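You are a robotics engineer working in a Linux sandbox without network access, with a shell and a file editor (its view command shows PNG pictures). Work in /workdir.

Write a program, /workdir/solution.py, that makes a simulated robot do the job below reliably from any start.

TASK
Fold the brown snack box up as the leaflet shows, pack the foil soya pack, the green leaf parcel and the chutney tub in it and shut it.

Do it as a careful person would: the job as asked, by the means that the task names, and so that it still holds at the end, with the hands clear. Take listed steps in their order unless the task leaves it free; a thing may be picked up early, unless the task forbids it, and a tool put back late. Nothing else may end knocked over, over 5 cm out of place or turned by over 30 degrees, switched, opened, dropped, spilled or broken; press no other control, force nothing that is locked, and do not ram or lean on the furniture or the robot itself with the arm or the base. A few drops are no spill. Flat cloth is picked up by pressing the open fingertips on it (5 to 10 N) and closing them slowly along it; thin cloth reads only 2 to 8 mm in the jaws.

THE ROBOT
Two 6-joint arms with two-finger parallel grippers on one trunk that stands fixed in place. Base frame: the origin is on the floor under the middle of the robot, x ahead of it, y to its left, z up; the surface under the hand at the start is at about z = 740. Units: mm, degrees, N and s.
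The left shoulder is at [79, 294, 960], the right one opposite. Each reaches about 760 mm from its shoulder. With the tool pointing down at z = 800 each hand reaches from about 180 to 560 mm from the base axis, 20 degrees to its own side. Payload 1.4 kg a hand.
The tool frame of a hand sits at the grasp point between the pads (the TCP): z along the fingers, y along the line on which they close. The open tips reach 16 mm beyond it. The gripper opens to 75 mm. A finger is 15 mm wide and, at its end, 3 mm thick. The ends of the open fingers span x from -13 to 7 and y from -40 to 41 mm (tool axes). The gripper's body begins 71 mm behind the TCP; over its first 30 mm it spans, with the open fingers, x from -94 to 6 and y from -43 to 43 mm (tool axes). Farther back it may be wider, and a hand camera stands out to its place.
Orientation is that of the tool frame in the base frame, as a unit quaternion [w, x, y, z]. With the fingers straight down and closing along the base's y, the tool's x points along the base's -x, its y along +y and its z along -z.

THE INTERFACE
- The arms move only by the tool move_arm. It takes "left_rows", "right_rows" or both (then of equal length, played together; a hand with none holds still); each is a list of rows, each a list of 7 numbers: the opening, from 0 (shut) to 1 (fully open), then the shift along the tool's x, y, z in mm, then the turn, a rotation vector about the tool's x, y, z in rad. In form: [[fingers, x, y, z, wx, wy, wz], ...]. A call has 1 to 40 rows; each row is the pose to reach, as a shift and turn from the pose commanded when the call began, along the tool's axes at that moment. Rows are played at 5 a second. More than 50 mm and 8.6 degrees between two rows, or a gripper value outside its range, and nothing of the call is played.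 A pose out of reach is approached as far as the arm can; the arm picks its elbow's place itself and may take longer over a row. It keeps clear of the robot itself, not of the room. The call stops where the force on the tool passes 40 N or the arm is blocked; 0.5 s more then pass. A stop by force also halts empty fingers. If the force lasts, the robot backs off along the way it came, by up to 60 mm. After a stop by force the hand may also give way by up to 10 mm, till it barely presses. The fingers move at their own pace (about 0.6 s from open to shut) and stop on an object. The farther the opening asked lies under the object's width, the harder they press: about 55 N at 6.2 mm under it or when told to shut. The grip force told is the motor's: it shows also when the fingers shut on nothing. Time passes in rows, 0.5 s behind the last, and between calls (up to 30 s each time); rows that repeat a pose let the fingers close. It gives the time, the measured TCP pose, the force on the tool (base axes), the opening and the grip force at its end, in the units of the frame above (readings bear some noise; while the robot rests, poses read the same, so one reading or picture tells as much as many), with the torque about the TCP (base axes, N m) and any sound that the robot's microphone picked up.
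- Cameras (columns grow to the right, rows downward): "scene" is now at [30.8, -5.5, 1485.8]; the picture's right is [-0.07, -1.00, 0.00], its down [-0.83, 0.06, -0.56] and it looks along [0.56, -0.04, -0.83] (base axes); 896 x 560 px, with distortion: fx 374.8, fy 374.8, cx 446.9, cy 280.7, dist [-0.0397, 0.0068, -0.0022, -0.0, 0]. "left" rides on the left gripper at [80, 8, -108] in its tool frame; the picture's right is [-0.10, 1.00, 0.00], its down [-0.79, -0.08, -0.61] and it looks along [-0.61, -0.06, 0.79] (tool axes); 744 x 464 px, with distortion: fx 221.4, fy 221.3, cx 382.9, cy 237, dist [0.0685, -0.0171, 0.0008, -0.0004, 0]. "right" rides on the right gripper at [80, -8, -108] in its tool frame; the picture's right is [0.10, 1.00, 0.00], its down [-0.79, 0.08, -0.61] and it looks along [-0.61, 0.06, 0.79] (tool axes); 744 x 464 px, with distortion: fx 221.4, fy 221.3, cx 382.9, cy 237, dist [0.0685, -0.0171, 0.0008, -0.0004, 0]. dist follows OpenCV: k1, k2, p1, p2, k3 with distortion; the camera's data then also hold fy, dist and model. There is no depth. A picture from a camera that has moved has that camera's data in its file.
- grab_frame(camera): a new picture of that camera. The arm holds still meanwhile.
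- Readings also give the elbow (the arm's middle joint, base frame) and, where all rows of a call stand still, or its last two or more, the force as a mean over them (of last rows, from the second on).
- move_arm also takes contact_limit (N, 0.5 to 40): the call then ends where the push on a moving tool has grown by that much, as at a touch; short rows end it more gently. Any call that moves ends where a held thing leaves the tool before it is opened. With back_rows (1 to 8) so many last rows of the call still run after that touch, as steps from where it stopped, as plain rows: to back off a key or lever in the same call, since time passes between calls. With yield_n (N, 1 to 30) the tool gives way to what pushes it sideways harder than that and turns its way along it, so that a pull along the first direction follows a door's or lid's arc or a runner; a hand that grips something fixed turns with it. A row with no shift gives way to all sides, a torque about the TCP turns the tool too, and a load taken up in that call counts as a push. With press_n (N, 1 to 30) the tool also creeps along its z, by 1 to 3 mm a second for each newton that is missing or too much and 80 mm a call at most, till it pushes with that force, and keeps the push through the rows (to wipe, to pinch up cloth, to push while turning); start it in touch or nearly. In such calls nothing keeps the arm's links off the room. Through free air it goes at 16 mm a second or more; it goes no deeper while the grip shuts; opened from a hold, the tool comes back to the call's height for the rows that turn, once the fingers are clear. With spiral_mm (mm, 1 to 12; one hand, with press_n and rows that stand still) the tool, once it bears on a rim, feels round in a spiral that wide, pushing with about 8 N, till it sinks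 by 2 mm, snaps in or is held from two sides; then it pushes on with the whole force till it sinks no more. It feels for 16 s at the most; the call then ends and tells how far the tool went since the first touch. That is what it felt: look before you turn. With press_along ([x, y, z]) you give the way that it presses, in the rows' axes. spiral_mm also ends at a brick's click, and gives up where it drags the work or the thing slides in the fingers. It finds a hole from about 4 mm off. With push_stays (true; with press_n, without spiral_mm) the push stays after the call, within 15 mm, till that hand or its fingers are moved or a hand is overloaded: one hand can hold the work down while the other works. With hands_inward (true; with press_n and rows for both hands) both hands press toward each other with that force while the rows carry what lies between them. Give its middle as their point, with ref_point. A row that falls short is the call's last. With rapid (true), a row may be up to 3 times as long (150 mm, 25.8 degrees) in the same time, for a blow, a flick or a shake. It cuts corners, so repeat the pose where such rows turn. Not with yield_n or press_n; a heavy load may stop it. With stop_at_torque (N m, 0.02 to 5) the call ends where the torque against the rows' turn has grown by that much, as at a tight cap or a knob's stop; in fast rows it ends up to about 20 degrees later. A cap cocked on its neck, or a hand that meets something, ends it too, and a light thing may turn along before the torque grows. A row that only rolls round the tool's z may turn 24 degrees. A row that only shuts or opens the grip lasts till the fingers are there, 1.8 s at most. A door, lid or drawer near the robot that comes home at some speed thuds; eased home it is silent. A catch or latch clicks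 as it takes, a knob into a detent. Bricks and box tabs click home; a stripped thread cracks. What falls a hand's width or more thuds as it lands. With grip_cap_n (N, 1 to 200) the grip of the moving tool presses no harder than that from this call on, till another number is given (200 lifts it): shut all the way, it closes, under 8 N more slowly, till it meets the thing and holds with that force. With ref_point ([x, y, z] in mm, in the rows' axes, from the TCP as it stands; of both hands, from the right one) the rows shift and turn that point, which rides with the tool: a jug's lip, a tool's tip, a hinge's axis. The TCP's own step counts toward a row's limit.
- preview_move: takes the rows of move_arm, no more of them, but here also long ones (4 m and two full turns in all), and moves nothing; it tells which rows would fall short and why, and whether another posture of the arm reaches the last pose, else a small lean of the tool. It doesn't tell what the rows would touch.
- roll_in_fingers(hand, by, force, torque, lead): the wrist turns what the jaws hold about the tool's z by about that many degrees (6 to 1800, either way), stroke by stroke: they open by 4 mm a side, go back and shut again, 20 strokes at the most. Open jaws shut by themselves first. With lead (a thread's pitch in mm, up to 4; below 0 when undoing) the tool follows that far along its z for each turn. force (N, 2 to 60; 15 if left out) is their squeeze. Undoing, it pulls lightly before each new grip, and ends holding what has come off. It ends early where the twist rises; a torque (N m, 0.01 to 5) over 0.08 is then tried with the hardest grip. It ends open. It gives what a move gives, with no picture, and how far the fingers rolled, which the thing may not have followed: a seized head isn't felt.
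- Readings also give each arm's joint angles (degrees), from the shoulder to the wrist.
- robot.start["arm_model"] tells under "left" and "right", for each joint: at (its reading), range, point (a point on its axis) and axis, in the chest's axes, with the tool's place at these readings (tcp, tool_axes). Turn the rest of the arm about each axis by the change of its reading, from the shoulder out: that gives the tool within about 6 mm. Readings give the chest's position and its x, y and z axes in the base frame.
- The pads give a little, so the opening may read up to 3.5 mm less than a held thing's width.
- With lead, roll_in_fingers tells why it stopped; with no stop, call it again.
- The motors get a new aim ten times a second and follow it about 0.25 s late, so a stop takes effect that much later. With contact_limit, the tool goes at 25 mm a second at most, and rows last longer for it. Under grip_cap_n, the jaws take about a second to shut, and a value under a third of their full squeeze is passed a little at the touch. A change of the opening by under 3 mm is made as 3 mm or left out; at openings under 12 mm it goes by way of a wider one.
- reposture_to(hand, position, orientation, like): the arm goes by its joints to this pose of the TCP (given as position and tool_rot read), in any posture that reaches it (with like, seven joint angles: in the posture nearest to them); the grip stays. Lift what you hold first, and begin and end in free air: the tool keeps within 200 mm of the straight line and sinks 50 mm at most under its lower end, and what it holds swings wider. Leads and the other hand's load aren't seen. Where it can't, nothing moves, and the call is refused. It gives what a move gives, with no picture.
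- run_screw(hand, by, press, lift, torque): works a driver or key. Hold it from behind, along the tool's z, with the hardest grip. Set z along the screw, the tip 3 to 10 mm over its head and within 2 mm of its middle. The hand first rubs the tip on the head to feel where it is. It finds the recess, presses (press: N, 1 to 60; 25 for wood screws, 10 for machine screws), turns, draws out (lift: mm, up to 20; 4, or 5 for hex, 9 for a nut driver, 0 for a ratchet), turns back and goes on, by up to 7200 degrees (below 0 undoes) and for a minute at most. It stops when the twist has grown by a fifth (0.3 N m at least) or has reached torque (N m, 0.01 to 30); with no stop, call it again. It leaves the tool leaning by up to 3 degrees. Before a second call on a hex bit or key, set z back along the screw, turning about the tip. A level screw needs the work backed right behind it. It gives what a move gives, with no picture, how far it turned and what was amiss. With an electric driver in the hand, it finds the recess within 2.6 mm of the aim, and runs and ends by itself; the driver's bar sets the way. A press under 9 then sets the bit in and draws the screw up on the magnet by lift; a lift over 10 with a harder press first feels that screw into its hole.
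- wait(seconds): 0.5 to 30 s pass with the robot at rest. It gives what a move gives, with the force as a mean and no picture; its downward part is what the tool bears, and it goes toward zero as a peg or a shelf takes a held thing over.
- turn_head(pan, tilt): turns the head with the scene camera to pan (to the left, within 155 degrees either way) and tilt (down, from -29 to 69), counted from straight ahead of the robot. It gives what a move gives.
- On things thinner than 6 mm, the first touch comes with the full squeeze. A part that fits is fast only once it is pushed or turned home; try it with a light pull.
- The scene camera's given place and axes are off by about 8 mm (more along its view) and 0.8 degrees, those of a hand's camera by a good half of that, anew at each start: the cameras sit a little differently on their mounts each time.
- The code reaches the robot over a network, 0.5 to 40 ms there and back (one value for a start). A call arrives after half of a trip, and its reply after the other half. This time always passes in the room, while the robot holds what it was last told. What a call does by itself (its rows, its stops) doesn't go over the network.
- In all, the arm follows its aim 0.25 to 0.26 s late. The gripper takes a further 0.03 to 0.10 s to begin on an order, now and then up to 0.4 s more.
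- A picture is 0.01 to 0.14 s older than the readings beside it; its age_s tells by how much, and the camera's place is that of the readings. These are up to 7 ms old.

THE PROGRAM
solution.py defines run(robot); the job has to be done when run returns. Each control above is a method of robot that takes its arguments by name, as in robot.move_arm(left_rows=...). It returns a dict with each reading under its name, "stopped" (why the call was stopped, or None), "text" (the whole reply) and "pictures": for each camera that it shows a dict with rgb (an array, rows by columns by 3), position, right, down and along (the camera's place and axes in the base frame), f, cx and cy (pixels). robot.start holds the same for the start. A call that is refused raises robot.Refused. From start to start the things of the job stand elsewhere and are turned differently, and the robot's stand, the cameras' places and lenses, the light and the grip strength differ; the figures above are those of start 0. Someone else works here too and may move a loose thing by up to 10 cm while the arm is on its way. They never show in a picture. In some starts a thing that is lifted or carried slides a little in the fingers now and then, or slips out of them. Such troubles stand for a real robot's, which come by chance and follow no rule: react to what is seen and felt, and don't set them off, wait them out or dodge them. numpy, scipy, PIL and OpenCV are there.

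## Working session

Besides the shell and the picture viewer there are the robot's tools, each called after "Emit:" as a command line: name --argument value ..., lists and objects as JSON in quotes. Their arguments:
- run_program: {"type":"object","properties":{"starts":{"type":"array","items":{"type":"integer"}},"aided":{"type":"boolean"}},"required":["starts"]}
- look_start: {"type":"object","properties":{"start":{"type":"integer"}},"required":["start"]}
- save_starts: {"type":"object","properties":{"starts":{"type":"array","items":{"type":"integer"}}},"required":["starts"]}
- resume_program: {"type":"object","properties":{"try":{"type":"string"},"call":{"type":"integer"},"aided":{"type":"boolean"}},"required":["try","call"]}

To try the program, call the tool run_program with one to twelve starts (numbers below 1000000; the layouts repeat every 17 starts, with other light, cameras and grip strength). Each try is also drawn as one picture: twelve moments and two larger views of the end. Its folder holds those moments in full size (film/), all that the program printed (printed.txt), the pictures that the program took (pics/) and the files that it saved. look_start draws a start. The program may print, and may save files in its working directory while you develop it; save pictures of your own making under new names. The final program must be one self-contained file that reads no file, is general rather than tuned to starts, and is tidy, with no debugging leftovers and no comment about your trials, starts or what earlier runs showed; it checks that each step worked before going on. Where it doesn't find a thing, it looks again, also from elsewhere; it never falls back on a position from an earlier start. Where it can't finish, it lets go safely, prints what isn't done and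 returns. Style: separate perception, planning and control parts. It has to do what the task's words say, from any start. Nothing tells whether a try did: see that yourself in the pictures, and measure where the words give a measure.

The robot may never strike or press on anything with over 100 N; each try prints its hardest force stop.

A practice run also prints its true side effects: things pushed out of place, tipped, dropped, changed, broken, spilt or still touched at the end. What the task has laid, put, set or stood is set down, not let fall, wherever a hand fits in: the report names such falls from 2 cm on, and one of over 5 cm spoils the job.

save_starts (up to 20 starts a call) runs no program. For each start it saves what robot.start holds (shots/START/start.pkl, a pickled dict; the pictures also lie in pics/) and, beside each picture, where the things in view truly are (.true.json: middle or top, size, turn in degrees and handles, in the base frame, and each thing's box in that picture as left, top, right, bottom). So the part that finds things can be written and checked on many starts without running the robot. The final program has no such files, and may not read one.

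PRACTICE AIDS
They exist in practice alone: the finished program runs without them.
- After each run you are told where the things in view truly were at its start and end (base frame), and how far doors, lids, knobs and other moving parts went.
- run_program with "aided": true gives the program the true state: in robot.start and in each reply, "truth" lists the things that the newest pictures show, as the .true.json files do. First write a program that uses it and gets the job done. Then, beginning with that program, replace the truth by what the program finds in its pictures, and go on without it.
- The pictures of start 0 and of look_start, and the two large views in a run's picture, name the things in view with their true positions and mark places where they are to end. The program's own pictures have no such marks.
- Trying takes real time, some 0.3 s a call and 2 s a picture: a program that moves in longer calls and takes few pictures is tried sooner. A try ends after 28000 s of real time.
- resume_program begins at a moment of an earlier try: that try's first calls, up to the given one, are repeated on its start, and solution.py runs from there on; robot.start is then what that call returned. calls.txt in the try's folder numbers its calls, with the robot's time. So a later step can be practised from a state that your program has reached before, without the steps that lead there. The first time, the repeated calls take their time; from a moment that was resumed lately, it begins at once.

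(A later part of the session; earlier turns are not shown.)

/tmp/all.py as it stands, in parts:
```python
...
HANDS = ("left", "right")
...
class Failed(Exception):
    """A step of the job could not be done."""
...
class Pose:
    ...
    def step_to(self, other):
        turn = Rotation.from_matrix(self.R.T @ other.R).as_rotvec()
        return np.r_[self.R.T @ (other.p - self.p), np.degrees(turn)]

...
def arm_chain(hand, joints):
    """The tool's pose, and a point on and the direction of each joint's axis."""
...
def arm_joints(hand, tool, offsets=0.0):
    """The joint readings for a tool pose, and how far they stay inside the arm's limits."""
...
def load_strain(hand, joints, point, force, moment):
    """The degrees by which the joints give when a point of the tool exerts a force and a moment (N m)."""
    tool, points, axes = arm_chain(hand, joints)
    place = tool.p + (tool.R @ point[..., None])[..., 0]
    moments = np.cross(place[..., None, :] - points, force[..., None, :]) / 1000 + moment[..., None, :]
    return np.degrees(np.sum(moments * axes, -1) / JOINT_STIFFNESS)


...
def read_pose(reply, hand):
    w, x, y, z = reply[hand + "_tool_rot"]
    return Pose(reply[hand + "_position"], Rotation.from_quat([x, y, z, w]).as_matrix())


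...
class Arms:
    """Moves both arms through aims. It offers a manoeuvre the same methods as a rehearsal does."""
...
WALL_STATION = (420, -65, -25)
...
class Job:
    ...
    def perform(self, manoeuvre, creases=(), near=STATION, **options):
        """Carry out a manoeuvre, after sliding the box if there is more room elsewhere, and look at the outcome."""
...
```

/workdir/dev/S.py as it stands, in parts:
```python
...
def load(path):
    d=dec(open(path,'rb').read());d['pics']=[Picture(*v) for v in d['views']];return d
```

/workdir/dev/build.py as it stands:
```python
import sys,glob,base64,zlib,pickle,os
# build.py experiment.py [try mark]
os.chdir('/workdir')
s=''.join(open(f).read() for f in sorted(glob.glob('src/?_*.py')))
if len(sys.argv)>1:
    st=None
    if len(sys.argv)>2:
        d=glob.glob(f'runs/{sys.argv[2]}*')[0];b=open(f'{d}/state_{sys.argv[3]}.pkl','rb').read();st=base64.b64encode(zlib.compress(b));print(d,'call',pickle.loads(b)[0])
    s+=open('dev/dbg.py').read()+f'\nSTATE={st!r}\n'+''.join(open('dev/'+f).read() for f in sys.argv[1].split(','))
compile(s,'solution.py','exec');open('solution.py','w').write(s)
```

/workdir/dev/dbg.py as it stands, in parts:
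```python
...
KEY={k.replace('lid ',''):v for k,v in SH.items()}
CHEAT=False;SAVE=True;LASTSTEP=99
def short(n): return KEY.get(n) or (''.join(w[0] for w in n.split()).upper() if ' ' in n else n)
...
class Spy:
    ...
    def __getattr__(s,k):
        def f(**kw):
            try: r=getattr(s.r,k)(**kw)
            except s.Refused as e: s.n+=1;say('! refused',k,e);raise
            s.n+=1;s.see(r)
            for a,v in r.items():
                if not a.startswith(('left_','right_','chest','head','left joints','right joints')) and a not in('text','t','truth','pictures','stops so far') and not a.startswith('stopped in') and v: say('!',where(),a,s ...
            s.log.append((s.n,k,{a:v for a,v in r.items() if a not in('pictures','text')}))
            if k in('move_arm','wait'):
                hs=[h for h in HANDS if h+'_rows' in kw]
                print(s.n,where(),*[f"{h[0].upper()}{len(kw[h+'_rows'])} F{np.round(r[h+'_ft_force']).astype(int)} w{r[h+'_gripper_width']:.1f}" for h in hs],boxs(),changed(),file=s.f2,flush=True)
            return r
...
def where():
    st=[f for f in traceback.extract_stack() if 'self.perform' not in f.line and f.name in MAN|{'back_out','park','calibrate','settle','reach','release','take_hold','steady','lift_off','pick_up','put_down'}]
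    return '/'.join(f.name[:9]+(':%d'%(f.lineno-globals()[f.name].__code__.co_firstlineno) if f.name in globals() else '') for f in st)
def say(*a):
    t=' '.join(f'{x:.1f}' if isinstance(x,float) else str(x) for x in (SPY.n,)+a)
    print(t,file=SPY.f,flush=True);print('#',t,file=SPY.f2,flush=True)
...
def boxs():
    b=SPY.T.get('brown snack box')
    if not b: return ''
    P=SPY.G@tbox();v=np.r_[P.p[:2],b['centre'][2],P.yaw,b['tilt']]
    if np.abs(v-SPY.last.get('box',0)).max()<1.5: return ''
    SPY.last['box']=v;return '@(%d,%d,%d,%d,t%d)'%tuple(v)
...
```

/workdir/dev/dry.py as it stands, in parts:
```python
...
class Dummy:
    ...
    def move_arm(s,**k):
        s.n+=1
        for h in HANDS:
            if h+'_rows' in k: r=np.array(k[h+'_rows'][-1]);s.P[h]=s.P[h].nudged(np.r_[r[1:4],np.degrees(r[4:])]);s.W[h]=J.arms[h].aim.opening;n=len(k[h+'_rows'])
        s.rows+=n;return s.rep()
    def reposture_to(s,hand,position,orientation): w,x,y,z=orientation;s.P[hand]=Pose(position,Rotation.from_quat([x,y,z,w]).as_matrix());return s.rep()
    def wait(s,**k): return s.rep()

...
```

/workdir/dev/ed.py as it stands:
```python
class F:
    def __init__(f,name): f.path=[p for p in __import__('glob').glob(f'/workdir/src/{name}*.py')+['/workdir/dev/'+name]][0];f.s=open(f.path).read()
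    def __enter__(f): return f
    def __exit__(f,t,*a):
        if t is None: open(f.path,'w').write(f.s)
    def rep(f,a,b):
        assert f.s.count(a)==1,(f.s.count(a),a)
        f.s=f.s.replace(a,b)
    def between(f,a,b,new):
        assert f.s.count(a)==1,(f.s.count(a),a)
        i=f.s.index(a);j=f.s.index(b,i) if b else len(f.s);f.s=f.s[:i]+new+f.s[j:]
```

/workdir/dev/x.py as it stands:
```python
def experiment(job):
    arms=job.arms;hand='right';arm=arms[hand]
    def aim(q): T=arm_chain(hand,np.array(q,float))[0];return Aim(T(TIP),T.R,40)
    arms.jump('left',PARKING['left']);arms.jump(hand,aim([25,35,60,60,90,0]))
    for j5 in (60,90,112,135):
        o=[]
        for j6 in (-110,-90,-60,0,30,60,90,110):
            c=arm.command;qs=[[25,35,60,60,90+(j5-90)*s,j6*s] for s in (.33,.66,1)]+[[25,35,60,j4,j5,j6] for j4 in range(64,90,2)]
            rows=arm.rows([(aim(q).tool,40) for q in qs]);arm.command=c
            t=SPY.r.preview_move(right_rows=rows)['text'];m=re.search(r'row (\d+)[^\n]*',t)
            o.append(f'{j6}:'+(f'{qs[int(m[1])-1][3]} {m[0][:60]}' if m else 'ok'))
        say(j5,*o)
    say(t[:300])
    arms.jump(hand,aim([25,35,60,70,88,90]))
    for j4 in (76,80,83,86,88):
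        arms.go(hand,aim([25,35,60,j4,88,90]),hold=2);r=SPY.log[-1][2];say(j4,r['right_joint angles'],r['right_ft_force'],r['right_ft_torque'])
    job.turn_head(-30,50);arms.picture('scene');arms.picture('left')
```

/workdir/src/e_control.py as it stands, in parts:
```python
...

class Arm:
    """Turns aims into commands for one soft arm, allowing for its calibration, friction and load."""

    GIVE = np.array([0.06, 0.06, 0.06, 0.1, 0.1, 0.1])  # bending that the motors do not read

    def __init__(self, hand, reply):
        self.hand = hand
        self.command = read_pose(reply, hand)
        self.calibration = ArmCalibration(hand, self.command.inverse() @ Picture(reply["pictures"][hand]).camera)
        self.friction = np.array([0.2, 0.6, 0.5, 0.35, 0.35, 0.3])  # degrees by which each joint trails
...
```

```bash
cd /workdir/dev; bash T 091_start64 484 560 | cut -c1-260; cat J.py | head -20; python - <<'E'
import pickle
L=pickle.load(open('../runs/091_start64/log.pkl','rb'))
for n,k,r in L:
    if n in (505,506,507,548,549,550,551,552):
        print(n,k,{a:v for a,v in r.items() if 'reach' in a or a=='stopped'})
        for h in('left','right'): print('   ',h,r[h+'_position'],r[h+'_joint angles'],r[h+'_ft_force'],r[h+'_gripper_width'])
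E
```

```text
# 484 look (413,-69,-26) RS=92
# 484 roll_front_wall tilt-41 along49 side_yaw90 top_yaw-26 top_turn-5 top_lean21 top_along-62 P7 
490 :38 L4 F[-4 0 1] w0.0 
497 :40/take_hold:3 R5 F[-1 -1 1] w33.8 
498 :40/take_hold:5 R7 F[-3 -1 2] w2.2 @(415,-70,742,-26,t0) 
499 :42 R4 F[-2 -2 -2] w2.2 @(412,-71,759,-26,t8) LS=82
500 :43 L4 F[7 3 -1] w0.0 @(411,-73,758,-26,t8) 
501 :44 L5 F[-1 1 -2] w0.0 R5 F[-1 -2 3] w2.2 @(410,-75,745,-26,t2) LS=91 FW=15 WT=8 IW=7
502 :45 L39 F[-2 -4 10] w65.4 R39 F[3 2 22] w2.2 @(410,-75,741,-25,t0) FW=89 WT=97 IW=59
503 :48 L5 F[2 -1 10] w45.4 R5 F[-1 -1 22] w2.2 @(410,-72,741,-26,t0) RS=90 IW=64
504 :48 L3 F[0 0 7] w30.4 R3 F[0 -1 22] w2.2 
505 :49 L5 F[1 -4 3] w8.5 R5 F[-1 -1 22] w2.2 LS=89 WT=75 IW=105
# 506 ! :50 left hand out of reach, approached as far as the arm can row 1 (row 1: the arm can't take that pose from this posture; short by 0.0 mm and 4.0 degrees)
506 :50 L9 F[0 0 0] w9.8 WT=77 IW=103
# 507 ! :50 stopped stopped in row 8 (right hand): the force on the tool passed its limit at 42 N (the readings are from after the stop); the commande
507 :50 L13 F[-1 2 3] w10.0 R13 F[1 2 6] w2.2 
# 507 ! INT stopped in row 8 (right hand): the force on the tool passed its limit at 42 N (the readings are from
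511 back_out L6 F[2 -2 -1] w31.9 IW=101
# 522 look (409,-72,-26) FW=88 WT=81 IW=94/101*
# 522 roll_front_wall tilt-41 along45 side_yaw90 top_yaw-26 top_turn-5 top_tilt3 top_lean21 top_along-62 P8 
527 :38 L4 F[1 -1 1] w45.0 
540 :40/take_hold:3 R5 F[-3 -1 1] w34.6 
542 :40/take_hold:5 R7 F[-2 -1 0] w1.9 
543 :43 L3 F[0 2 1] w45.1 
544 :44 L1 F[6 2 0] w45.1 R1 F[-2 -3 2] w1.9 @(412,-74,742,-26,t0) FW=90
# 545 ! :45 heard click, click
545 :45 L15 F[-1 4 3] w45.1 R15 F[1 0 23] w1.9 WT=80
546 :48 L6 F[1 -3 10] w45.1 R6 F[1 1 20] w1.9 
547 :48 L3 F[1 0 7] w30.1 R3 F[1 0 20] w1.9 
548 :49 L5 F[2 -4 2] w8.5 R5 F[1 0 21] w1.9 
# 549 ! :50 left hand out of reach, approached as far as the arm can row 1 (row 1: the arm can't take that pose from this posture; short by 0.0 mm and 4.0 degrees)
549 :50 L9 F[0 -1 -1] w9.8 
550 :50 L13 F[1 -7 3] w10.3 R13 F[5 3 37] w1.9 LS=91
# 551 ! :51/release:2 stopped stopped in row 7 (right hand): the force on the tool passed its limit at 102 N (the readings are from after the stop); the command
551 :51/release:2 R9 F[0 -1 2] w21.3 @(410,-73,741,-27,t0) 
# 551 ! INT stopped in row 7 (right hand): the force on the tool passed its limit at 102 N (the readings are fro
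# 553 ! back_out stopped stopped in row 3 (left hand): the held thing left the tool; the commanded pose is now the measured one
# J.py run hand n1,n2..: readings
import pickle,sys,glob,numpy as np
d=sorted(glob.glob(f'/workdir/runs/{sys.argv[1]}*'))[-1];h={'L':'left','R':'right'}[sys.argv[2]];log={n:(k,r) for n,k,r in pickle.load(open(d+'/log.pkl','rb'))}
for part in sys.argv[3].split(','):
    a,_,b=part.partition('-')
    for n in range(int(a),int(b or a)+1):
        k,r=log[n]
        if h+'_position' in r: print(n,r[h+'_position'],np.delete(r[h+'_joint angles'],2).tolist(),'F',np.round(r[h+'_ft_force']).astype(int),'T',r[h+'_ft_torque'],'w',r[h+'_gripper_width'],r[h+'_grip_force'],'STOP'*bool(r['stopped']))
505 move_arm {'stopped': None}
    left [391.5, 29.3, 773.2] [41.3, 30.9, 0.0, 126.0, -17.0, 98.2, 10.4] [0.8, -4.4, 3.4] 8.5
    right [464.3, -122.8, 778.6] [24.2, 43.8, 0.0, 90.4, 32.9, 81.7, -40.0] [-0.9, -0.9, 21.6] 2.2
506 move_arm {'stopped': None, 'left hand out of reach, approached as far as the arm can': "row 1 (row 1: the arm can't take that pose from this posture; short by 0.0 mm and 4.0 degrees)"}
    left [391.9, 28.5, 773.7] [41.4, 30.9, 0.0, 126.0, -17.0, 98.1, 10.4] [0.5, 0.0, 0.5] 9.8
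    right [464.2, -122.8, 778.6] [24.2, 43.8, 0.0, 90.4, 32.9, 81.6, -40.0] [-0.1, -0.2, 22.4] 2.2
507 move_arm {'stopped': 'stopped in row 8 (right hand): the force on the tool passed its limit at 42 N (the readings are from after the stop); the commanded pose is now the measured one'}
    left [393.5, 27.7, 775.1] [41.1, 30.6, 0.0, 129.8, -24.9, 97.6, 10.4] [-1.2, 2.1, 3.4] 10.0
    right [466.3, -123.0, 781.8] [24.1, 43.2, 0.0, 90.8, 32.4, 81.9, -39.9] [0.8, 1.6, 6.5] 2.2
548 move_arm {'stopped': None}
    left [392.4, 27.0, 771.5] [41.7, 31.6, 0.0, 125.2, -16.6, 98.8, 10.7] [1.8, -3.9, 2.0] 8.5
    right [465.7, -124.1, 777.7] [23.9, 43.1, 0.0, 92.1, 30.9, 81.5, -40.7] [0.8, 0.4, 20.7] 1.9
549 move_arm {'stopped': None, 'left hand out of reach, approached as far as the arm can': "row 1 (row 1: the arm can't take that pose from this posture; short by 0.0 mm and 4.0 degrees)"}
    left [392.9, 26.2, 772.2] [41.8, 31.5, 0.0, 125.2, -16.7, 98.8, 10.9] [-0.3, -0.6, -0.8] 9.8
    right [465.6, -124.1, 777.7] [23.9, 43.1, 0.0, 92.1, 30.9, 81.5, -40.7] [0.9, -0.5, 21.2] 1.9
550 move_arm {'stopped': None}
    left [394.1, 26.4, 773.1] [41.0, 31.2, 0.0, 129.7, -25.6, 97.1, 10.3] [0.7, -6.7, 3.2] 10.3
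    right [459.1, -125.2, 768.6] [24.2, 43.9, 0.0, 93.0, 30.3, 81.7, -40.5] [5.2, 2.9, 36.6] 1.9
551 move_arm {'stopped': 'stopped in row 7 (right hand): the force on the tool passed its limit at 102 N (the readings are from after the stop); the commanded pose is now the measured one'}
    left [394.8, 26.0, 774.5] [41.0, 31.0, 0.0, 129.8, -25.8, 97.0, 10.0] [-1.2, -0.9, 2.0] 10.0
    right [454.5, -128.4, 761.2] [24.4, 44.6, 0.0, 93.5, 30.1, 82.4, -40.3] [0.0, -0.7, 2.1] 21.3
552 move_arm {'stopped': None}
    left [394.7, 25.9, 774.5] [41.0, 31.0, 0.0, 129.8, -25.8, 97.0, 10.0] [-1.0, 0.0, 2.0] 10.0
    right [454.7, -128.5, 761.6] [24.3, 44.6, 0.0, 93.5, 30.1, 82.4, -40.3] [-0.6, -0.1, 1.3] 21.3
```

```bash
cd /workdir/dev; python J.py 091_start64 L 547-552; python J.py 091_start64 R 547-552; grep -n -E "^ *(547|548|549|550|551)\b" ../runs/091_start64/calls.txt | cut -c1-400; grep -h "out of reach" ../runs/0[6-9]*/log.txt | grep -v INT | sed -E 's/out of reach, approached as far as the arm can//' | cut -c1-210 | tail -40; grep -l "out of reach" ../runs/0[6-9]*/log.txt
```

```text
547 [390.0, 25.6, 770.5] [42.2, 31.7, 125.1, -16.2, 99.2, 11.0] F [1 0 7] T [-0.08, 0.28, 0.03] w 30.1 0.7 
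548 [392.4, 27.0, 771.5] [41.7, 31.6, 125.2, -16.6, 98.8, 10.7] F [ 2 -4  2] T [0.38, 0.39, 0.35] w 8.5 59.2 
549 [392.9, 26.2, 772.2] [41.8, 31.5, 125.2, -16.7, 98.8, 10.9] F [ 0 -1 -1] T [0.01, 0.0, 0.05] w 9.8 3.5 
550 [394.1, 26.4, 773.1] [41.0, 31.2, 129.7, -25.6, 97.1, 10.3] F [ 1 -7  3] T [0.32, 0.35, 0.27] w 10.3 6.3 
551 [394.8, 26.0, 774.5] [41.0, 31.0, 129.8, -25.8, 97.0, 10.0] F [-1 -1  2] T [0.15, 0.0, 0.09] w 10.0 5.1 STOP
552 [394.7, 25.9, 774.5] [41.0, 31.0, 129.8, -25.8, 97.0, 10.0] F [-1  0  2] T [0.06, -0.03, 0.09] w 10.0 4.7 
547 [465.7, -124.1, 777.7] [23.9, 43.1, 92.1, 30.9, 81.5, -40.7] F [ 1  0 20] T [0.17, 0.01, 0.08] w 1.9 58.9 
548 [465.7, -124.1, 777.7] [23.9, 43.1, 92.1, 30.9, 81.5, -40.7] F [ 1  0 21] T [0.11, -0.01, 0.04] w 1.9 58.5 
549 [465.6, -124.1, 777.7] [23.9, 43.1, 92.1, 30.9, 81.5, -40.7] F [ 1  0 21] T [0.13, 0.0, 0.07] w 1.9 59.3 
550 [459.1, -125.2, 768.6] [24.2, 43.9, 93.0, 30.3, 81.7, -40.5] F [ 5  3 37] T [0.21, 0.05, 0.07] w 1.9 58.9 
551 [454.5, -128.4, 761.2] [24.4, 44.6, 93.5, 30.1, 82.4, -40.3] F [ 0 -1  2] T [0.03, 0.09, -0.07] w 21.3 2.3 STOP
552 [454.7, -128.5, 761.6] [24.3, 44.6, 93.5, 30.1, 82.4, -40.3] F [-1  0  1] T [0.02, 0.05, -0.03] w 21.3 2.0 
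547:547 982.9 s move_arm
548:548 984.4 s move_arm
549:549 986.1 s move_arm
550:550 989.3 s move_arm
551:551 991.3 s move_arm
467 Stopped('right hand ') ["experiment:mark('packed');close(job)", "close:for a in W: A.go('right',a,step=14,grip_cap_n=15);tr('sweep'", 'go:self.move({hand: aims}, **options)', 'move:self.play({hand: path[1:]
470 ! left hand  row 2 (row 2: the arm would meet the other arm; short by 15.0 mm and 1.0 degrees)
470 Stopped('left hand ') ["experiment:A.go('left',h.but(opening=0),h,h,h,h.shifted(35*Z),h.shifted", 'go:self.move({hand: aims}, **options)', 'move:self.play({hand: path[1:] + path[-1:] * hold for hand, path '
489 ! left hand  row 2 (row 2: joint 4 at its end (1 is at the shoulder); short by 2.0 mm and 5.0 degrees)
489 Stopped('left hand ') ["experiment:for a in T: A.go('left',a,step=8,hold=1,grip_cap_n=20);SPY.g", 'go:self.move({hand: aims}, **options)', 'move:self.play({hand: path[1:] + path[-1:] * hold for hand, path '
516 ! roll_fron:50 left hand  row 1 (row 1: the arm can't take that pose from this posture; short by 0.0 mm and 6.0 degrees)
146 ! settle right hand  row 1 (row 1: joint 4 at its end (1 is at the shoulder); short by 8.0 mm and 0.0 degrees)
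148 ! settle right hand  row 1 (row 1: joint 4 at its end (1 is at the shoulder); short by 20.0 mm and 1.0 degrees)
182 ! settle right hand  row 1 (row 1: the arm can't take that pose from this posture; short by 14.0 mm and 0.0 degrees)
523 ! roll_fron:50 left hand  row 1 (row 1: the arm can't take that pose from this posture; short by 0.0 mm and 4.0 degrees)
739 ! back_out left hand  row 7 (row 7: joint 4 at its end (1 is at the shoulder); short by 9.0 mm and 0.0 degrees)
461 ! park/reach right hand  row 1 (row 1: the arm can't take that pose from this posture; short by 0.0 mm and 5.0 degrees)
478 ! back_out right hand  row 7 (row 7: joint 4 at its end (1 is at the shoulder); short by 10.0 mm and 0.0 degrees)
482 ! park/reach right hand  row 9 (row 9: joint 4 at its end (1 is at the shoulder); short by 11.0 mm and 1.0 degrees)
482 FAILED Interrupted('right hand : row 9 (row 9: joint 4 at its end (1 is at the shoulder); short by 11.0 mm and  []
488 ! park/reach right hand  row 2 (row 2: joint 4 at its end (1 is at the shoulder); short by 12.0 mm and 1.0 degrees)
488 FAILED Interrupted('right hand : row 2 (row 2: joint 4 at its end (1 is at the shoulder); short by 12.0 mm and  []
510 ! back_out left hand  row 7 (row 7: joint 4 at its end (1 is at the shoulder); short by 7.0 mm and 0.0 degrees)
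511 ! park/reach left hand  row 3 (row 3: joint 4 at its end (1 is at the shoulder); short by 3.0 mm and 1.0 degrees)
512 ! park/reach left hand  row 6 (row 6: joint 4 at its end (1 is at the shoulder); short by 11.0 mm and 1.0 degrees)
512 FAILED Interrupted('left hand : row 6 (row 6: joint 4 at its end (1 is at the shoulder); short by 11.0 mm and 1 []
535 ! park/reach right hand  row 1 (row 1: joint 4 at its end (1 is at the shoulder); short by 11.0 mm and 1.0 degrees)
535 FAILED Interrupted('right hand : row 1 (row 1: joint 4 at its end (1 is at the shoulder); short by 11.0 mm and  []
288 ! crease_ov:14 right hand  row 2 (row 2: joint 4 at its end (1 is at the shoulder); short by 11.0 mm and 2.0 degrees)
291 ! back_out right hand  row 1 (row 1: joint 4 at its end (1 is at the shoulder); short by 14.0 mm and 0.0 degrees)
462 ! roll_fron:50 left hand  row 1 (row 1: the arm can't take that pose from this posture; short by 0.0 mm and 3.0 degrees)
102 ! back_out left hand  row 7 (row 7: joint 4 at its end (1 is at the shoulder); short by 21.0 mm and 1.0 degrees)
129 ! back_out left hand  row 7 (row 7: joint 4 at its end (1 is at the shoulder); short by 11.0 mm and 0.0 degrees)
136 ! crease_ov:14 right hand  row 2 (row 2: joint 4 at its end (1 is at the shoulder); short by 10.0 mm and 2.0 degrees)
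139 ! back_out right hand  row 1 (row 1: joint 4 at its end (1 is at the shoulder); short by 8.0 mm and 1.0 degrees)
140 ! back_out right hand  row 2 (row 2: joint 4 at its end (1 is at the shoulder); short by 4.0 mm and 0.0 degrees)
141 ! back_out right hand  row 2 (row 2: joint 4 at its end (1 is at the shoulder); short by 3.0 mm and 0.0 degrees)
142 ! back_out right hand  row 2 (row 2: joint 4 at its end (1 is at the shoulder); short by 4.0 mm and 0.0 degrees)
143 ! back_out right hand  row 2 (row 2: joint 4 at its end (1 is at the shoulder); short by 4.0 mm and 0.0 degrees)
144 ! back_out right hand  row 2 (row 2: joint 4 at its end (1 is at the shoulder); short by 4.0 mm and 0.0 degrees)
145 ! back_out right hand  row 3 (row 3: joint 4 at its end (1 is at the shoulder); short by 11.0 mm and 1.0 degrees)
209 !  left hand  row 22 (row 22: the arm can't take that pose from this posture; short by 5.0 mm and 1.0 degrees)
473 ! roll_fron:51 left hand  row 1 (row 1: the arm can't take that pose from this posture; short by 0.0 mm and 4.0 degrees)
506 ! roll_fron:50 left hand  row 1 (row 1: the arm can't take that pose from this posture; short by 0.0 mm and 4.0 degrees)
549 ! roll_fron:50 left hand  row 1 (row 1: the arm can't take that pose from this posture; short by 0.0 mm and 4.0 degrees)
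../runs/060_start6/log.txt
../runs/064_start6/log.txt
../runs/066_start6/log.txt
../runs/076_start0/log.txt
../runs/077_start2/log.txt
../runs/079_start14/log.txt
../runs/081_start20/log.txt
../runs/081_start23/log.txt
../runs/081_start24/log.txt
../runs/081_start25/log.txt
../runs/081_start26/log.txt
../runs/081_start28/log.txt
../runs/081_start29/log.txt
../runs/081_start32/log.txt
../runs/085_start29/log.txt
../runs/086_start17/log.txt
../runs/088_start30/log.txt
../runs/091_start64/log.txt
```

```bash
cd /workdir/dev; cat > /tmp/a.py <<'E'
from ed import F
with F('e') as f:
    f.rep('''class Arm:
''','''def read_command(reply, hand):
    """The pose that a hand's motors pull toward, judged by the load that they report."""
    q = arm_joints(hand, read_pose(reply, hand))[0]
    force, torque = np.array([reply[hand + "_ft_force"], reply[hand + "_ft_torque"]], float)
    return arm_chain(hand, q - load_strain(hand, q, np.zeros(3), force, torque))[0]


class Arm:
''')
with F('dbg.py') as f:
    f.rep('''w{r[h+'_gripper_width']:.1f}" for h in hs],boxs()''','''w{r[h+'_gripper_width']:.1f}" for h in hs],*[f"D{h[0]}{d}" for h in HANDS for d in [s.job.arms[h].command.step_to(read_command(r,h))] if np.abs(d*[1,1,1,2,2,2]).max()>DLIM],boxs()''')
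    f.rep("CHEAT=False;","DLIM=5;CHEAT=False;")
    f.rep("say('!',where(),a,str(v)[:130])\n","say('!',where(),a,str(v)[:130])\n                if 'out of reach' in a: print(r['text'][:1500],file=s.f2)\n")
open('x.py','w').write('''
DLIM=0
def experiment(job):
    job.perform(roll_front_wall,["front wall"],WALL_STATION)
_note=Arms.note
def note(self,reply):
    if any('out of reach' in k for k in reply):
        w=reply['left_gripper_width']/75
        self.robot.wait(seconds=1)
        self.robot.move_arm(right_rows=[[0,0,0,0,0,0,0]]*4)
        self.robot.move_arm(left_rows=[[w,0,0,0,0,0,0]]*4)
        self.robot.move_arm(left_rows=[[w,0,0,-0.3,0,0,0]]*4)
        raise Failed('seen')
    return _note(self,reply)
Arms.note=note
''')
E
PYTHONPATH=. python /tmp/a.py; python build.py x.py 091_start64 522
```

```text
runs/091_start64 call 522
```

Emit:
resume_program --try "091_start64" --call 522 --aided true

```text
start 64: the program ran to its end; ended at 993 s after 32 calls; force stops 1, the hardest at 42 N; side effects: snack box front is still touched; snack box inner is still touched; snack box left side is still touched; snack box right side is still touched; picture: runs/092_start64/film.png
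truly, at the start (base frame, mm): brown snack box middle [336.0, -7.0, 741.0], turned 178.0 degrees; foil soya pack middle [253.0, 271.0, 750.0], turned -18.0 degrees; brown snack box inside top [336.0, -8.0, 743.0], turned 178.0 degrees; green leaf parcel middle [529.0, 103.0, 750.0], turned 127.0 degrees; chutney tub middle [552.0, -9.0, 750.0], turned -69.0 degrees; brown snack box inner wall middle [341.0, 171.0, 741.0], turned to -0.0 degrees (shut 90.0, open 0.0); brown snack box wall top middle [340.0, 142.0, 741.0], turned to -0.0 degrees (shut 90.0, open 0.0); brown snack box front wall middle [340.0, 112.0, 741.0], turned to -0.0 degrees (shut 90.0, open 0.0); brown snack box right side middle [223.0, -3.0, 741.0], turned to 0.0 degrees (shut 90.0, open 0.0); brown snack box right back ear middle [219.0, -120.0, 741.0], turned to 0.0 degrees (shut 90.0, open 0.0); brown snack box back wall middle [332.0, -125.0, 741.0], turned to -0.0 degrees (shut 90.0, open 0.0); brown snack box right front ear middle [227.0, 115.0, 741.0], turned to -0.0 degrees (shut 90.0, open 0.0); brown snack box left front ear middle [452.0, 107.0, 741.0], turned to -0.0 degrees (shut 90.0, open 0.0); brown snack box left side middle [449.0, -10.0, 741.0], turned to 0.0 degrees (shut 90.0, open 0.0); brown snack box left back ear middle [445.0, -128.0, 741.0], turned to 0.0 degrees (shut 90.0, open 0.0); brown snack box right lid wing middle [225.0, -238.0, 741.0], turned to 0.0 degrees (shut 90.0, open 0.0)
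truly, at the end (base frame, mm): brown snack box middle [400.0, -70.0, 741.0], turned 153.0 degrees; foil soya pack middle [377.0, 274.0, 750.0], turned -1.0 degrees; brown snack box inside top [400.0, -72.0, 743.0], turned 153.0 degrees; green leaf parcel middle [521.0, 275.0, 750.0], turned 179.0 degrees; brown snack box right front ear middle [389.0, 35.0, 769.0], turned to 89.7 degrees (shut 90.0, open 0.0); brown snack box left side middle [478.0, -109.0, 768.0], turned to 90.1 degrees (shut 90.0, open 0.0); brown snack box front wall middle [442.0, 12.0, 768.0], turned to 89.6 degrees (shut 90.0, open 0.0); brown snack box inner wall middle [439.0, 6.0, 770.0], turned to 99.5 degrees (shut 90.0, open 0.0); brown snack box wall top middle [440.0, 9.0, 795.0], turned to 80.2 degrees (shut 90.0, open 0.0); brown snack box left back ear middle [411.0, -175.0, 768.0], turned to 90.1 degrees (shut 90.0, open 0.0); brown snack box right side middle [323.0, -31.0, 768.0], turned to 88.6 degrees (shut 90.0, open 0.0); brown snack box back wall middle [347.0, -176.0, 741.0], turned to 0.0 degrees (shut 90.0, open 0.0); brown snack box right back ear middle [309.0, -122.0, 769.0], turned to 90.6 degrees (shut 90.0, open 0.0); brown snack box left lid wing middle [386.0, -326.0, 742.0], turned to 0.2 degrees (shut 90.0, open 0.0); brown snack box lid middle [296.0, -276.0, 742.0], turned to -0.0 degrees (shut 90.0, open 0.0); leaflet middle [704.0, -99.0, 873.0], turned -88.0 degrees
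truly, parts that move: brown snack box inner wall turns from 90 (shut) to 0 (open) degrees: -0 at the start, -0 to 105 on the way, 99.5 at the end; brown snack box wall top turns from 90 (shut) to 0 (open) degrees: -0 at the start, -0.1 to 97.1 on the way, 80.2 at the end; brown snack box front wall turns from 90 (shut) to 0 (open) degrees: -0 at the start, -0.3 to 90.5 on the way, 89.6 at the end; brown snack box right side turns from 90 (shut) to 0 (open) degrees: 0 at the start, 0 to 153.6 on the way, 88.6 at the end; brown snack box right back ear turns from 90 (shut) to 0 (open) degrees: 0 at the start, -49.5 to 162 on the way, 90.6 at the end; brown snack box back wall turns from 90 (shut) to 0 (open) degrees: -0 at the start, -1.4 to 0.1 on the way, 0 at the end; brown snack box right front ear turns from 90 (shut) to 0 (open) degrees: -0 at the start, -49.1 to 162.3 on the way, 89.7 at the end; brown snack box left front ear turns from 90 (shut) to 0 (open) degrees: -0 at the start, -43.3 to 153.7 on the way, 89.6 at the end
```

```bash
cd /workdir/dev; cut -c1-330 ../runs/092_start64/trace.txt | sed -E 's/ +/ /g' | tail -52
```

```text
531 roll_fron:40/take_hold:2/reach R1 F[1 0 0] w34.6 Dl[-22.3 0.2 -5.3 -1.5 -4.6 3.6] Dr[ 4.3 3.4 0.9 -1.2 1.9 0.7] 
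532 roll_fron:40/take_hold:2/reach R15 F[-4 -2 0] w34.6 Dl[-22.5 0.6 -6.1 -1.5 -4.6 3.7] Dr[-28.2 -18.9 -9.3 4.2 -6.1 -1.8] 
533 roll_fron:40/take_hold:2/settle R1 F[-4 -1 0] w34.6 Dl[-21.9 0.2 -4.9 -1.4 -4.5 3.7] Dr[-22.3 -24.6 -10.2 5.5 -4.5 -1.7] 
534 roll_fron:40/take_hold:2/settle R1 F[-2 0 1] w34.6 Dl[-21.9 4.3 -4.5 -2.2 -4.6 3.6] Dr[-11.4 -9.4 -4.3 2.2 -2.3 -0.9] 
535 roll_fron:40/take_hold:2/settle R1 F[0 0 1] w34.6 Dl[-21. 0.3 -5.1 -1.5 -4.3 3.3] Dr[-4.8 -0.7 -2.5 0.3 -0.6 -0.3] 
536 roll_fron:40/take_hold:2/settle R1 F[1 1 1] w34.6 Dl[-16.2 2.6 -4.4 -1.7 -3.4 2.5] Dr[ 4.9 3.6 -1.4 -0.9 1.6 0.1] 
537 roll_fron:40/take_hold:2/settle R1 F[1 1 0] w34.6 Dl[-20.7 -3.2 -5.9 -0.7 -4.1 3.6] Dr[ 2.3 1.5 -2.6 -0.3 1.1 0.2] 
540 roll_fron:40/take_hold:3 R5 F[-2 -1 1] w34.6 Dl[-20.8 -1.3 -5.6 -1.1 -4.2 3.2] Dr[-10. -9.1 -4.1 1.5 -2.2 -1. ] 
541 roll_fron:40/take_hold:4/settle R1 F[-4 -3 1] w34.6 Dl[-11.1 -0.6 -3.5 -1. -2.4 1.8] Dr[-30.5 -19.9 -4.8 4.2 -6.6 -2. ] 
542 roll_fron:40/take_hold:4/settle R1 F[-3 0 1] w34.6 Dl[-20.8 3.5 -3.6 -2. -4.3 3.7] Dr[-11.7 -17.2 -3.4 3.6 -2.9 -1.2] 
543 roll_fron:40/take_hold:5 R7 F[-1 -1 0] w1.9 Dl[-15.2 7.6 -4.7 -2.6 -3.3 2.1] Dr[-7.3 -4.6 -1.7 1. -1.9 -0.4] 
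544 roll_fron:43 L3 F[4 2 1] w45.1 Dl[18.4 -1.2 3.5 0.3 3.7 -3.4] Dr[-7.2 -5.7 -3.1 1.5 -1.6 -0.3] 
545 roll_fron:44 L1 F[ 7 2 -1] w45.1 R1 F[-1 -2 1] w1.9 Dl[25. -7.9 1.7 1.7 5. -5.3] Dr[-2.4 -0.3 0.2 0.5 -0.5 -0.1] 
# 546 ! roll_fron:45 heard click, click
546 roll_fron:45 L15 F[-2 4 2] w45.1 R15 F[ 0 -2 19] w1.9 Dl[-26.7 -4.2 -0.9 1.4 -5.1 -1.2] Dr[ 0.2 4.4 -1.8 -1.1 -0.1 0.5] 
547 roll_fron:48 L6 F[ 3 -5 9] w45.1 R6 F[ 0 -1 21] w1.9 Dl[11.9 1.9 -3.1 -0.6 2.7 1.1] Dr[-5.1 0.4 0.9 -0.4 -1.2 -0.2] WT=80
548 roll_fron:48 L3 F[0 0 8] w30.1 R3 F[-1 0 21] w1.9 Dl[-8.7 -2.5 0.7 0.9 -1.6 -0.5] Dr[-5.1 -7.3 -0.7 1.2 -1.3 -0.2] 
549 roll_fron:49 L5 F[-1 -2 4] w8.5 R5 F[-1 -1 19] w1.9 Dl[ 4.5 2.1 2. -1. 1.1 0.2] Dr[-9. -5.2 -2.9 0.8 -1.9 -0.4] 
# 550 ! roll_fron:50 left hand out of reach, approached as far as the arm can row 1 (row 1: the arm can't take that pose from this posture; short by 0.0 mm and 4.0 degrees)
t: 987.2
left_position: [391.3, 26.4, 772.2]
left_tool_rot: [0.336, 0.222, 0.911, -0.086]
left_ft_force: [-0.1, -0.8, 0.3]
left_mean force: [-0.02, -0.64, 0.42]
left_ft_torque: [0.05, 0.02, 0.04]
left_gripper_width: 9.8
left_grip_force: 3.3
left_joint angles: [41.9, 31.4, 0.0, 125.5, -16.6, 98.8, 11.2]
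left_elbow: [177.0, 195.2, 1185.1]
left hand out of reach, approached as far as the arm can: row 1 (row 1: the arm can't take that pose from this posture; short by 0.0 mm and 4.0 degrees)
right_position: [464.2, -123.9, 778.1]
right_tool_rot: [0.127, -0.538, 0.832, 0.057]
right_ft_force: [-0.5, -0.8, 20.9]
right_mean force: [-0.56, -0.8, 20.26]
right_ft_torque: [0.23, -0.07, 0.05]
right_gripper_width: 1.9
right_grip_force: 58.8
right_joint angles: [24.0, 43.2, 0.0, 91.8, 31.5, 81.4, -40.8]
right_elbow: [243.0, -218.1, 1152.0]
left joints allow a turn about the tool's z of: [130.0, -110.0]
chest position: [-0.4, 0.0, 960.0]
chest axes: [[1.0, 0.0, 0.0003], [0.0, 1.0, -0.0001], [-0.0003, 0.0001, 1.0]]
head pan, tilt: [0.1, 60.0]
stops so far: 1, the hardest at 42 N
550 roll_fron:50 L9 F[ 0 -1 0] w9.8 Dl[-17.7 -6.6 -0.6 0.2 -2.7 -1.4] Dr[-3.6 -1.2 1. -0.1 -0.9 -0.4] 
551 roll_fron:50 Dl[-21.9 -9.3 -0.5 0.8 -3.5 -1.5] Dr[-1.6 -0.3 0.5 -0.3 -0.5 -0.2] 
552 roll_fron:50 R4 F[-1 -1 19] w1.9 Dl[-5.9 -8.8 -0.5 0.7 -0.6 -0.9] Dr[-9.2 -6.4 -2.9 1. -2.1 -0.7] 
553 roll_fron:50 L4 F[0 0 0] w9.8 Dl[-19. -11.8 -1. 1.3 -3. -1.2] Dr[-2.1 -2.9 -0.1 0.2 -0.7 -0.1] 
554 roll_fron:50 L4 F[ 2 -5 3] w10.0 Dl[16.3 6.6 -0.2 -1. 0.1 -0.4] Dr[ 2.8 -1.4 1.3 -0.1 0.3 -0.1] 
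# 554 ! INT seen
# 554 FAILED Failed('seen') []
# 554 end t=992 cpu=8 @(409,-73,741,-26,t0) RS=89 LS=90 RFE=90 LFE=90 RBE=91 LBE=90 FW=90 WT=80 IW=100 tub(474,345,750,t0) soya(382,270,750,t0) leaf(526,273,750,t0)
```

```bash
cd /workdir/dev; python J.py 092_start64 L 549-554; python J.py 092_start64 R 549-554; tail -8 ../runs/092_start64/calls.txt; for r in 081_start23 081_start28 081_start32 085_start29 086_start17 088_start30 079_start14 077_start2; do echo $r; grep -E "out of reach" ../runs/$r/log.txt | grep -v INT| sed -E 's/out of reach, approached as far as the arm can//' | cut -c1-150|head -4; done
```

```text
549 [391.0, 27.1, 771.3] [41.8, 31.4, 125.5, -16.6, 98.8, 11.1] F [-1 -2  4] T [0.16, 0.05, 0.26] w 8.5 58.8 
550 [391.3, 26.4, 772.2] [41.9, 31.4, 125.5, -16.6, 98.8, 11.2] F [ 0 -1  0] T [0.05, 0.02, 0.04] w 9.8 3.3 
551 [391.3, 26.4, 772.2] [41.9, 31.4, 125.5, -16.7, 98.8, 11.2] F [0 0 0] T [0.03, 0.01, 0.05] w 9.8 3.7 
552 [391.3, 26.4, 772.2] [41.8, 31.4, 125.5, -16.7, 98.8, 11.2] F [1 0 2] T [0.03, 0.04, 0.05] w 9.8 3.6 
553 [391.3, 26.4, 772.2] [41.8, 31.4, 125.5, -16.7, 98.8, 11.2] F [0 0 0] T [0.02, 0.05, 0.06] w 9.8 3.6 
554 [392.5, 26.5, 773.1] [41.6, 31.0, 128.9, -23.4, 98.4, 11.2] F [ 2 -5  3] T [0.32, 0.29, 0.24] w 10.0 5.0 
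549 [464.3, -123.9, 778.1] [24.0, 43.2, 91.8, 31.5, 81.4, -40.8] F [-1 -1 19] T [0.25, -0.1, 0.08] w 1.9 58.5 
550 [464.2, -123.9, 778.1] [24.0, 43.2, 91.8, 31.5, 81.4, -40.8] F [ 0 -1 21] T [0.23, -0.07, 0.05] w 1.9 58.8 
551 [464.2, -123.9, 778.1] [24.0, 43.2, 91.8, 31.5, 81.4, -40.8] F [ 0  0 21] T [0.22, -0.09, 0.05] w 1.9 59.3 
552 [464.2, -123.9, 778.1] [24.0, 43.2, 91.8, 31.5, 81.4, -40.8] F [-1 -1 19] T [0.17, -0.05, 0.04] w 1.9 59.4 
553 [464.2, -123.9, 778.1] [24.0, 43.2, 91.8, 31.5, 81.4, -40.8] F [ 0  0 20] T [0.19, -0.06, 0.07] w 1.9 59.0 
554 [464.2, -123.9, 778.1] [24.0, 43.2, 91.8, 31.5, 81.4, -40.8] F [-1  0 21] T [0.25, -0.15, 0.03] w 1.9 58.9 
547 982.8 s move_arm
548 983.9 s move_arm
549 985.4 s move_arm
550 987.2 s move_arm
551 988.7 s wait
552 990.1 s move_arm
553 991.4 s move_arm
554 992.7 s move_arm
081_start23
461 ! park/reach right hand  row 1 (row 1: the arm can't take that pose from this posture; short by 0.0 mm and 5.0 degrees)
478 ! back_out right hand  row 7 (row 7: joint 4 at its end (1 is at the shoulder); short by 10.0 mm and 0.0 degrees)
482 ! park/reach right hand  row 9 (row 9: joint 4 at its end (1 is at the shoulder); short by 11.0 mm and 1.0 degrees)
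482 FAILED Interrupted('right hand : row 9 (row 9: joint 4 at its end (1 is at the shoulder); short by 11.0 mm and  []
081_start28
288 ! crease_ov:14 right hand  row 2 (row 2: joint 4 at its end (1 is at the shoulder); short by 11.0 mm and 2.0 degrees)
291 ! back_out right hand  row 1 (row 1: joint 4 at its end (1 is at the shoulder); short by 14.0 mm and 0.0 degrees)
081_start32
102 ! back_out left hand  row 7 (row 7: joint 4 at its end (1 is at the shoulder); short by 21.0 mm and 1.0 degrees)
129 ! back_out left hand  row 7 (row 7: joint 4 at its end (1 is at the shoulder); short by 11.0 mm and 0.0 degrees)
085_start29
136 ! crease_ov:14 right hand  row 2 (row 2: joint 4 at its end (1 is at the shoulder); short by 10.0 mm and 2.0 degrees)
139 ! back_out right hand  row 1 (row 1: joint 4 at its end (1 is at the shoulder); short by 8.0 mm and 1.0 degrees)
140 ! back_out right hand  row 2 (row 2: joint 4 at its end (1 is at the shoulder); short by 4.0 mm and 0.0 degrees)
141 ! back_out right hand  row 2 (row 2: joint 4 at its end (1 is at the shoulder); short by 3.0 mm and 0.0 degrees)
086_start17
209 !  left hand  row 22 (row 22: the arm can't take that pose from this posture; short by 5.0 mm and 1.0 degrees)
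088_start30
473 ! roll_fron:51 left hand  row 1 (row 1: the arm can't take that pose from this posture; short by 0.0 mm and 4.0 degrees)
079_start14
523 ! roll_fron:50 left hand  row 1 (row 1: the arm can't take that pose from this posture; short by 0.0 mm and 4.0 degrees)
077_start2
146 ! settle right hand  row 1 (row 1: joint 4 at its end (1 is at the shoulder); short by 8.0 mm and 0.0 degrees)
148 ! settle right hand  row 1 (row 1: joint 4 at its end (1 is at the shoulder); short by 20.0 mm and 1.0 degrees)
182 ! settle right hand  row 1 (row 1: the arm can't take that pose from this posture; short by 14.0 mm and 0.0 degrees)
```

```bash
cd /workdir; cat > solution.py <<'E'
import numpy as np
def run(robot):
    def show(tag,r):
        print(tag,r['t'],r['left_position'],r['left_tool_rot'],r['right_position'],r['stopped'],[v for k,v in r.items() if 'reach' in k])
    def home():
        robot.reposture_to(hand='left',position=[400,300,900],orientation=[0,0,1,0])
        show('home',robot.reposture_to(hand='right',position=[400,-300,900],orientation=[0,0,1,0]))
    # up until joint 4 ends; right goes along y meanwhile
    home()
    show('up',robot.move_arm(left_rows=[[1,0,0,-45*k,0,0,0] for k in range(1,9)],right_rows=[[1,0,-10*k,0,0,0,0] for k in range(1,9)]))
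    show('down 150',robot.move_arm(left_rows=[[1,0,0,50*k-0.1,0,0,0] for k in (1,2,3,3,3)],right_rows=[[1,0,-1,0,0,0,0]]*5))
    home()
    show('out',robot.move_arm(left_rows=[[1,-48*k,0,0,0,0,0] for k in range(1,9)]))
    show('back 150',robot.move_arm(left_rows=[[1,50*k-0.1,0,0,0,0,0] for k in (1,2,3,3,3)]))
    home()
    show('up slowly',robot.move_arm(left_rows=[[1,0,0,-6*k,0,0,0] for k in range(1,41)]))
    show('down 150',robot.move_arm(left_rows=[[1,0,0,50*k-0.1,0,0,0] for k in (1,2,3,3,3)]))
E
```

```text
(no output)
```

Emit:
run_program --starts '[0]' --aided true

```text
start 0: the program ran to its end; ended at 16 s after 12 calls; force stops 0; side effects: none; picture: runs/093_start0/film.png
truly, at the start (base frame, mm): brown snack box middle [456.0, -72.0, 741.0], turned -165.0 degrees; foil soya pack middle [407.0, 190.0, 750.0], turned 29.0 degrees; brown snack box inside top [456.0, -74.0, 743.0], turned -165.0 degrees; green leaf parcel middle [540.0, 312.0, 750.0], turned 55.0 degrees; chutney tub middle [661.0, 146.0, 750.0], turned -19.0 degrees; brown snack box right side middle [346.0, -102.0, 741.0], turned to 0.0 degrees (shut 90.0, open 0.0); brown snack box right front ear middle [316.0, 11.0, 741.0], turned to -0.0 degrees (shut 90.0, open 0.0); brown snack box right back ear middle [378.0, -215.0, 741.0], turned to 0.0 degrees (shut 90.0, open 0.0); brown snack box front wall middle [425.0, 42.0, 741.0], turned to -0.0 degrees (shut 90.0, open 0.0); brown snack box inner wall middle [409.0, 99.0, 741.0], turned to -0.0 degrees (shut 90.0, open 0.0); brown snack box wall top middle [417.0, 71.0, 741.0], turned to -0.0 degrees (shut 90.0, open 0.0); brown snack box back wall middle [487.0, -186.0, 741.0], turned to -0.0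 degrees (shut 90.0, open 0.0); brown snack box left side middle [565.0, -43.0, 741.0], turned to 0.0 degrees (shut 90.0, open 0.0); brown snack box left front ear middle [534.0, 71.0, 741.0], turned to -0.0 degrees (shut 90.0, open 0.0); brown snack box right lid wing middle [418.0, -326.0, 741.0], turned to 0.0 degrees (shut 90.0, open 0.0); brown snack box left back ear middle [596.0, -156.0, 741.0], turned to 0.0 degrees (shut 90.0, open 0.0)
truly, at the end (base frame, mm): brown snack box middle [456.0, -72.0, 741.0], turned -165.0 degrees; foil soya pack middle [407.0, 190.0, 750.0], turned 29.0 degrees; brown snack box inside top [456.0, -74.0, 743.0], turned -165.0 degrees; green leaf parcel middle [540.0, 312.0, 750.0], turned 55.0 degrees; chutney tub middle [661.0, 146.0, 750.0], turned -19.0 degrees; brown snack box right lid wing middle [418.0, -326.0, 741.0], turned to 0.0 degrees (shut 90.0, open 0.0); brown snack box right back ear middle [378.0, -215.0, 741.0], turned to 0.0 degrees (shut 90.0, open 0.0); brown snack box lid middle [516.0, -295.0, 741.0], turned to 0.0 degrees (shut 90.0, open 0.0); brown snack box back wall middle [487.0, -186.0, 741.0], turned to -0.0 degrees (shut 90.0, open 0.0); brown snack box inner wall middle [409.0, 99.0, 741.0], turned to -0.0 degrees (shut 90.0, open 0.0); brown snack box lid flap middle [545.0, -400.0, 741.0], turned to 0.0 degrees (shut 90.0, open 0.0); brown snack box wall top middle [417.0, 71.0, 741.0], turned to -0.0 degrees (shut 90.0, open 0.0); brown snack box right side middle [346.0, -102.0, 741.0], turned to 0.0 degrees (shut 90.0, open 0.0); brown snack box left lid wing middle [617.0, -272.0, 741.0], turned to 0.0 degrees (shut 90.0, open 0.0); brown snack box front wall middle [425.0, 42.0,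 741.0], turned to -0.0 degrees (shut 90.0, open 0.0); brown snack box left front ear middle [534.0, 71.0, 741.0], turned to -0.0 degrees (shut 90.0, open 0.0)
truly, parts that move: brown snack box right side turns from 90 (shut) to 0 (open) degrees: 0 at the start, 0 to 0 on the way, 0 at the end; brown snack box right front ear turns from 90 (shut) to 0 (open) degrees: -0 at the start, -0 to -0 on the way, -0 at the end; brown snack box right back ear turns from 90 (shut) to 0 (open) degrees: 0 at the start, 0 to 0 on the way, 0 at the end; brown snack box front wall turns from 90 (shut) to 0 (open) degrees: -0 at the start, -0 to -0 on the way, -0 at the end; brown snack box inner wall turns from 90 (shut) to 0 (open) degrees: -0 at the start, -0 to -0 on the way, -0 at the end; brown snack box wall top turns from 90 (shut) to 0 (open) degrees: -0 at the start, -0 to -0 on the way, -0 at the end; brown snack box back wall turns from 90 (shut) to 0 (open) degrees: -0 at the start, -0 to -0 on the way, -0 at the end; brown snack box left side turns from 90 (shut) to 0 (open) degrees: 0 at the start, 0 to 0 on the way, 0 at the end
home 2.1 [396.2, 299.7, 900.7] [-0.002, 0.0, 1.0, 0.003] [403.1, -299.2, 905.7] None []
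up 3.2 [420.0, 299.1, 1006.2] [0.051, 0.0, 0.999, 0.002] [400.7, -329.1, 903.2] None ['row 3 (row 3: joint 4 at its end (1 is at the shoulder); short by 27.0 mm and 0.0 degrees)']
down 150 4.7 [404.0, 300.1, 865.4] [0.009, 0.0, 1.0, 0.003] [400.6, -330.1, 903.2] None []
home 6.2 [397.1, 300.2, 892.3] [-0.01, -0.001, 1.0, 0.003] [401.7, -302.6, 903.1] None []
out 7.3 [557.0, 300.0, 901.7] [0.095, 0.0, 0.995, 0.003] [401.7, -302.1, 903.0] None ['row 3 (row 3: joint 4 at its end (1 is at the shoulder); short by 29.0 mm and 0.0 degrees)']
back 150 8.9 [362.3, 300.2, 896.3] [-0.013, -0.001, 1.0, 0.003] [401.6, -302.1, 902.9] None []
home 10.4 [399.6, 300.1, 901.5] [0.006, 0.0, 1.0, 0.003] [401.5, -302.1, 902.9] None []
up slowly 14.7 [422.2, 300.3, 1006.2] [0.052, 0.0, 0.999, 0.003] [401.4, -301.9, 902.7] None ['row 19 (row 19: joint 4 at its end (1 is at the shoulder); short by 6.0 mm and 0.0 degrees)']
down 150 16.2 [404.0, 299.7, 863.1] [0.01, 0.0, 1.0, 0.003] [401.3, -301.9, 902.7] None []
```

```bash
cd /workdir; cat runs/093*/printed.txt | cut -c1-300
```

```text
home 2.1 [396.2, 299.7, 900.7] [-0.002, 0.0, 1.0, 0.003] [403.1, -299.2, 905.7] None []
up 3.2 [420.0, 299.1, 1006.2] [0.051, 0.0, 0.999, 0.002] [400.7, -329.1, 903.2] None ['row 3 (row 3: joint 4 at its end (1 is at the shoulder); short by 27.0 mm and 0.0 degrees)']
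down 150 4.7 [404.0, 300.1, 865.4] [0.009, 0.0, 1.0, 0.003] [400.6, -330.1, 903.2] None []
home 6.2 [397.1, 300.2, 892.3] [-0.01, -0.001, 1.0, 0.003] [401.7, -302.6, 903.1] None []
out 7.3 [557.0, 300.0, 901.7] [0.095, 0.0, 0.995, 0.003] [401.7, -302.1, 903.0] None ['row 3 (row 3: joint 4 at its end (1 is at the shoulder); short by 29.0 mm and 0.0 degrees)']
back 150 8.9 [362.3, 300.2, 896.3] [-0.013, -0.001, 1.0, 0.003] [401.6, -302.1, 902.9] None []
home 10.4 [399.6, 300.1, 901.5] [0.006, 0.0, 1.0, 0.003] [401.5, -302.1, 902.9] None []
up slowly 14.7 [422.2, 300.3, 1006.2] [0.052, 0.0, 0.999, 0.003] [401.4, -301.9, 902.7] None ['row 19 (row 19: joint 4 at its end (1 is at the shoulder); short by 6.0 mm and 0.0 degrees)']
down 150 16.2 [404.0, 299.7, 863.1] [0.01, 0.0, 1.0, 0.003] [401.3, -301.9, 902.7] None []
```

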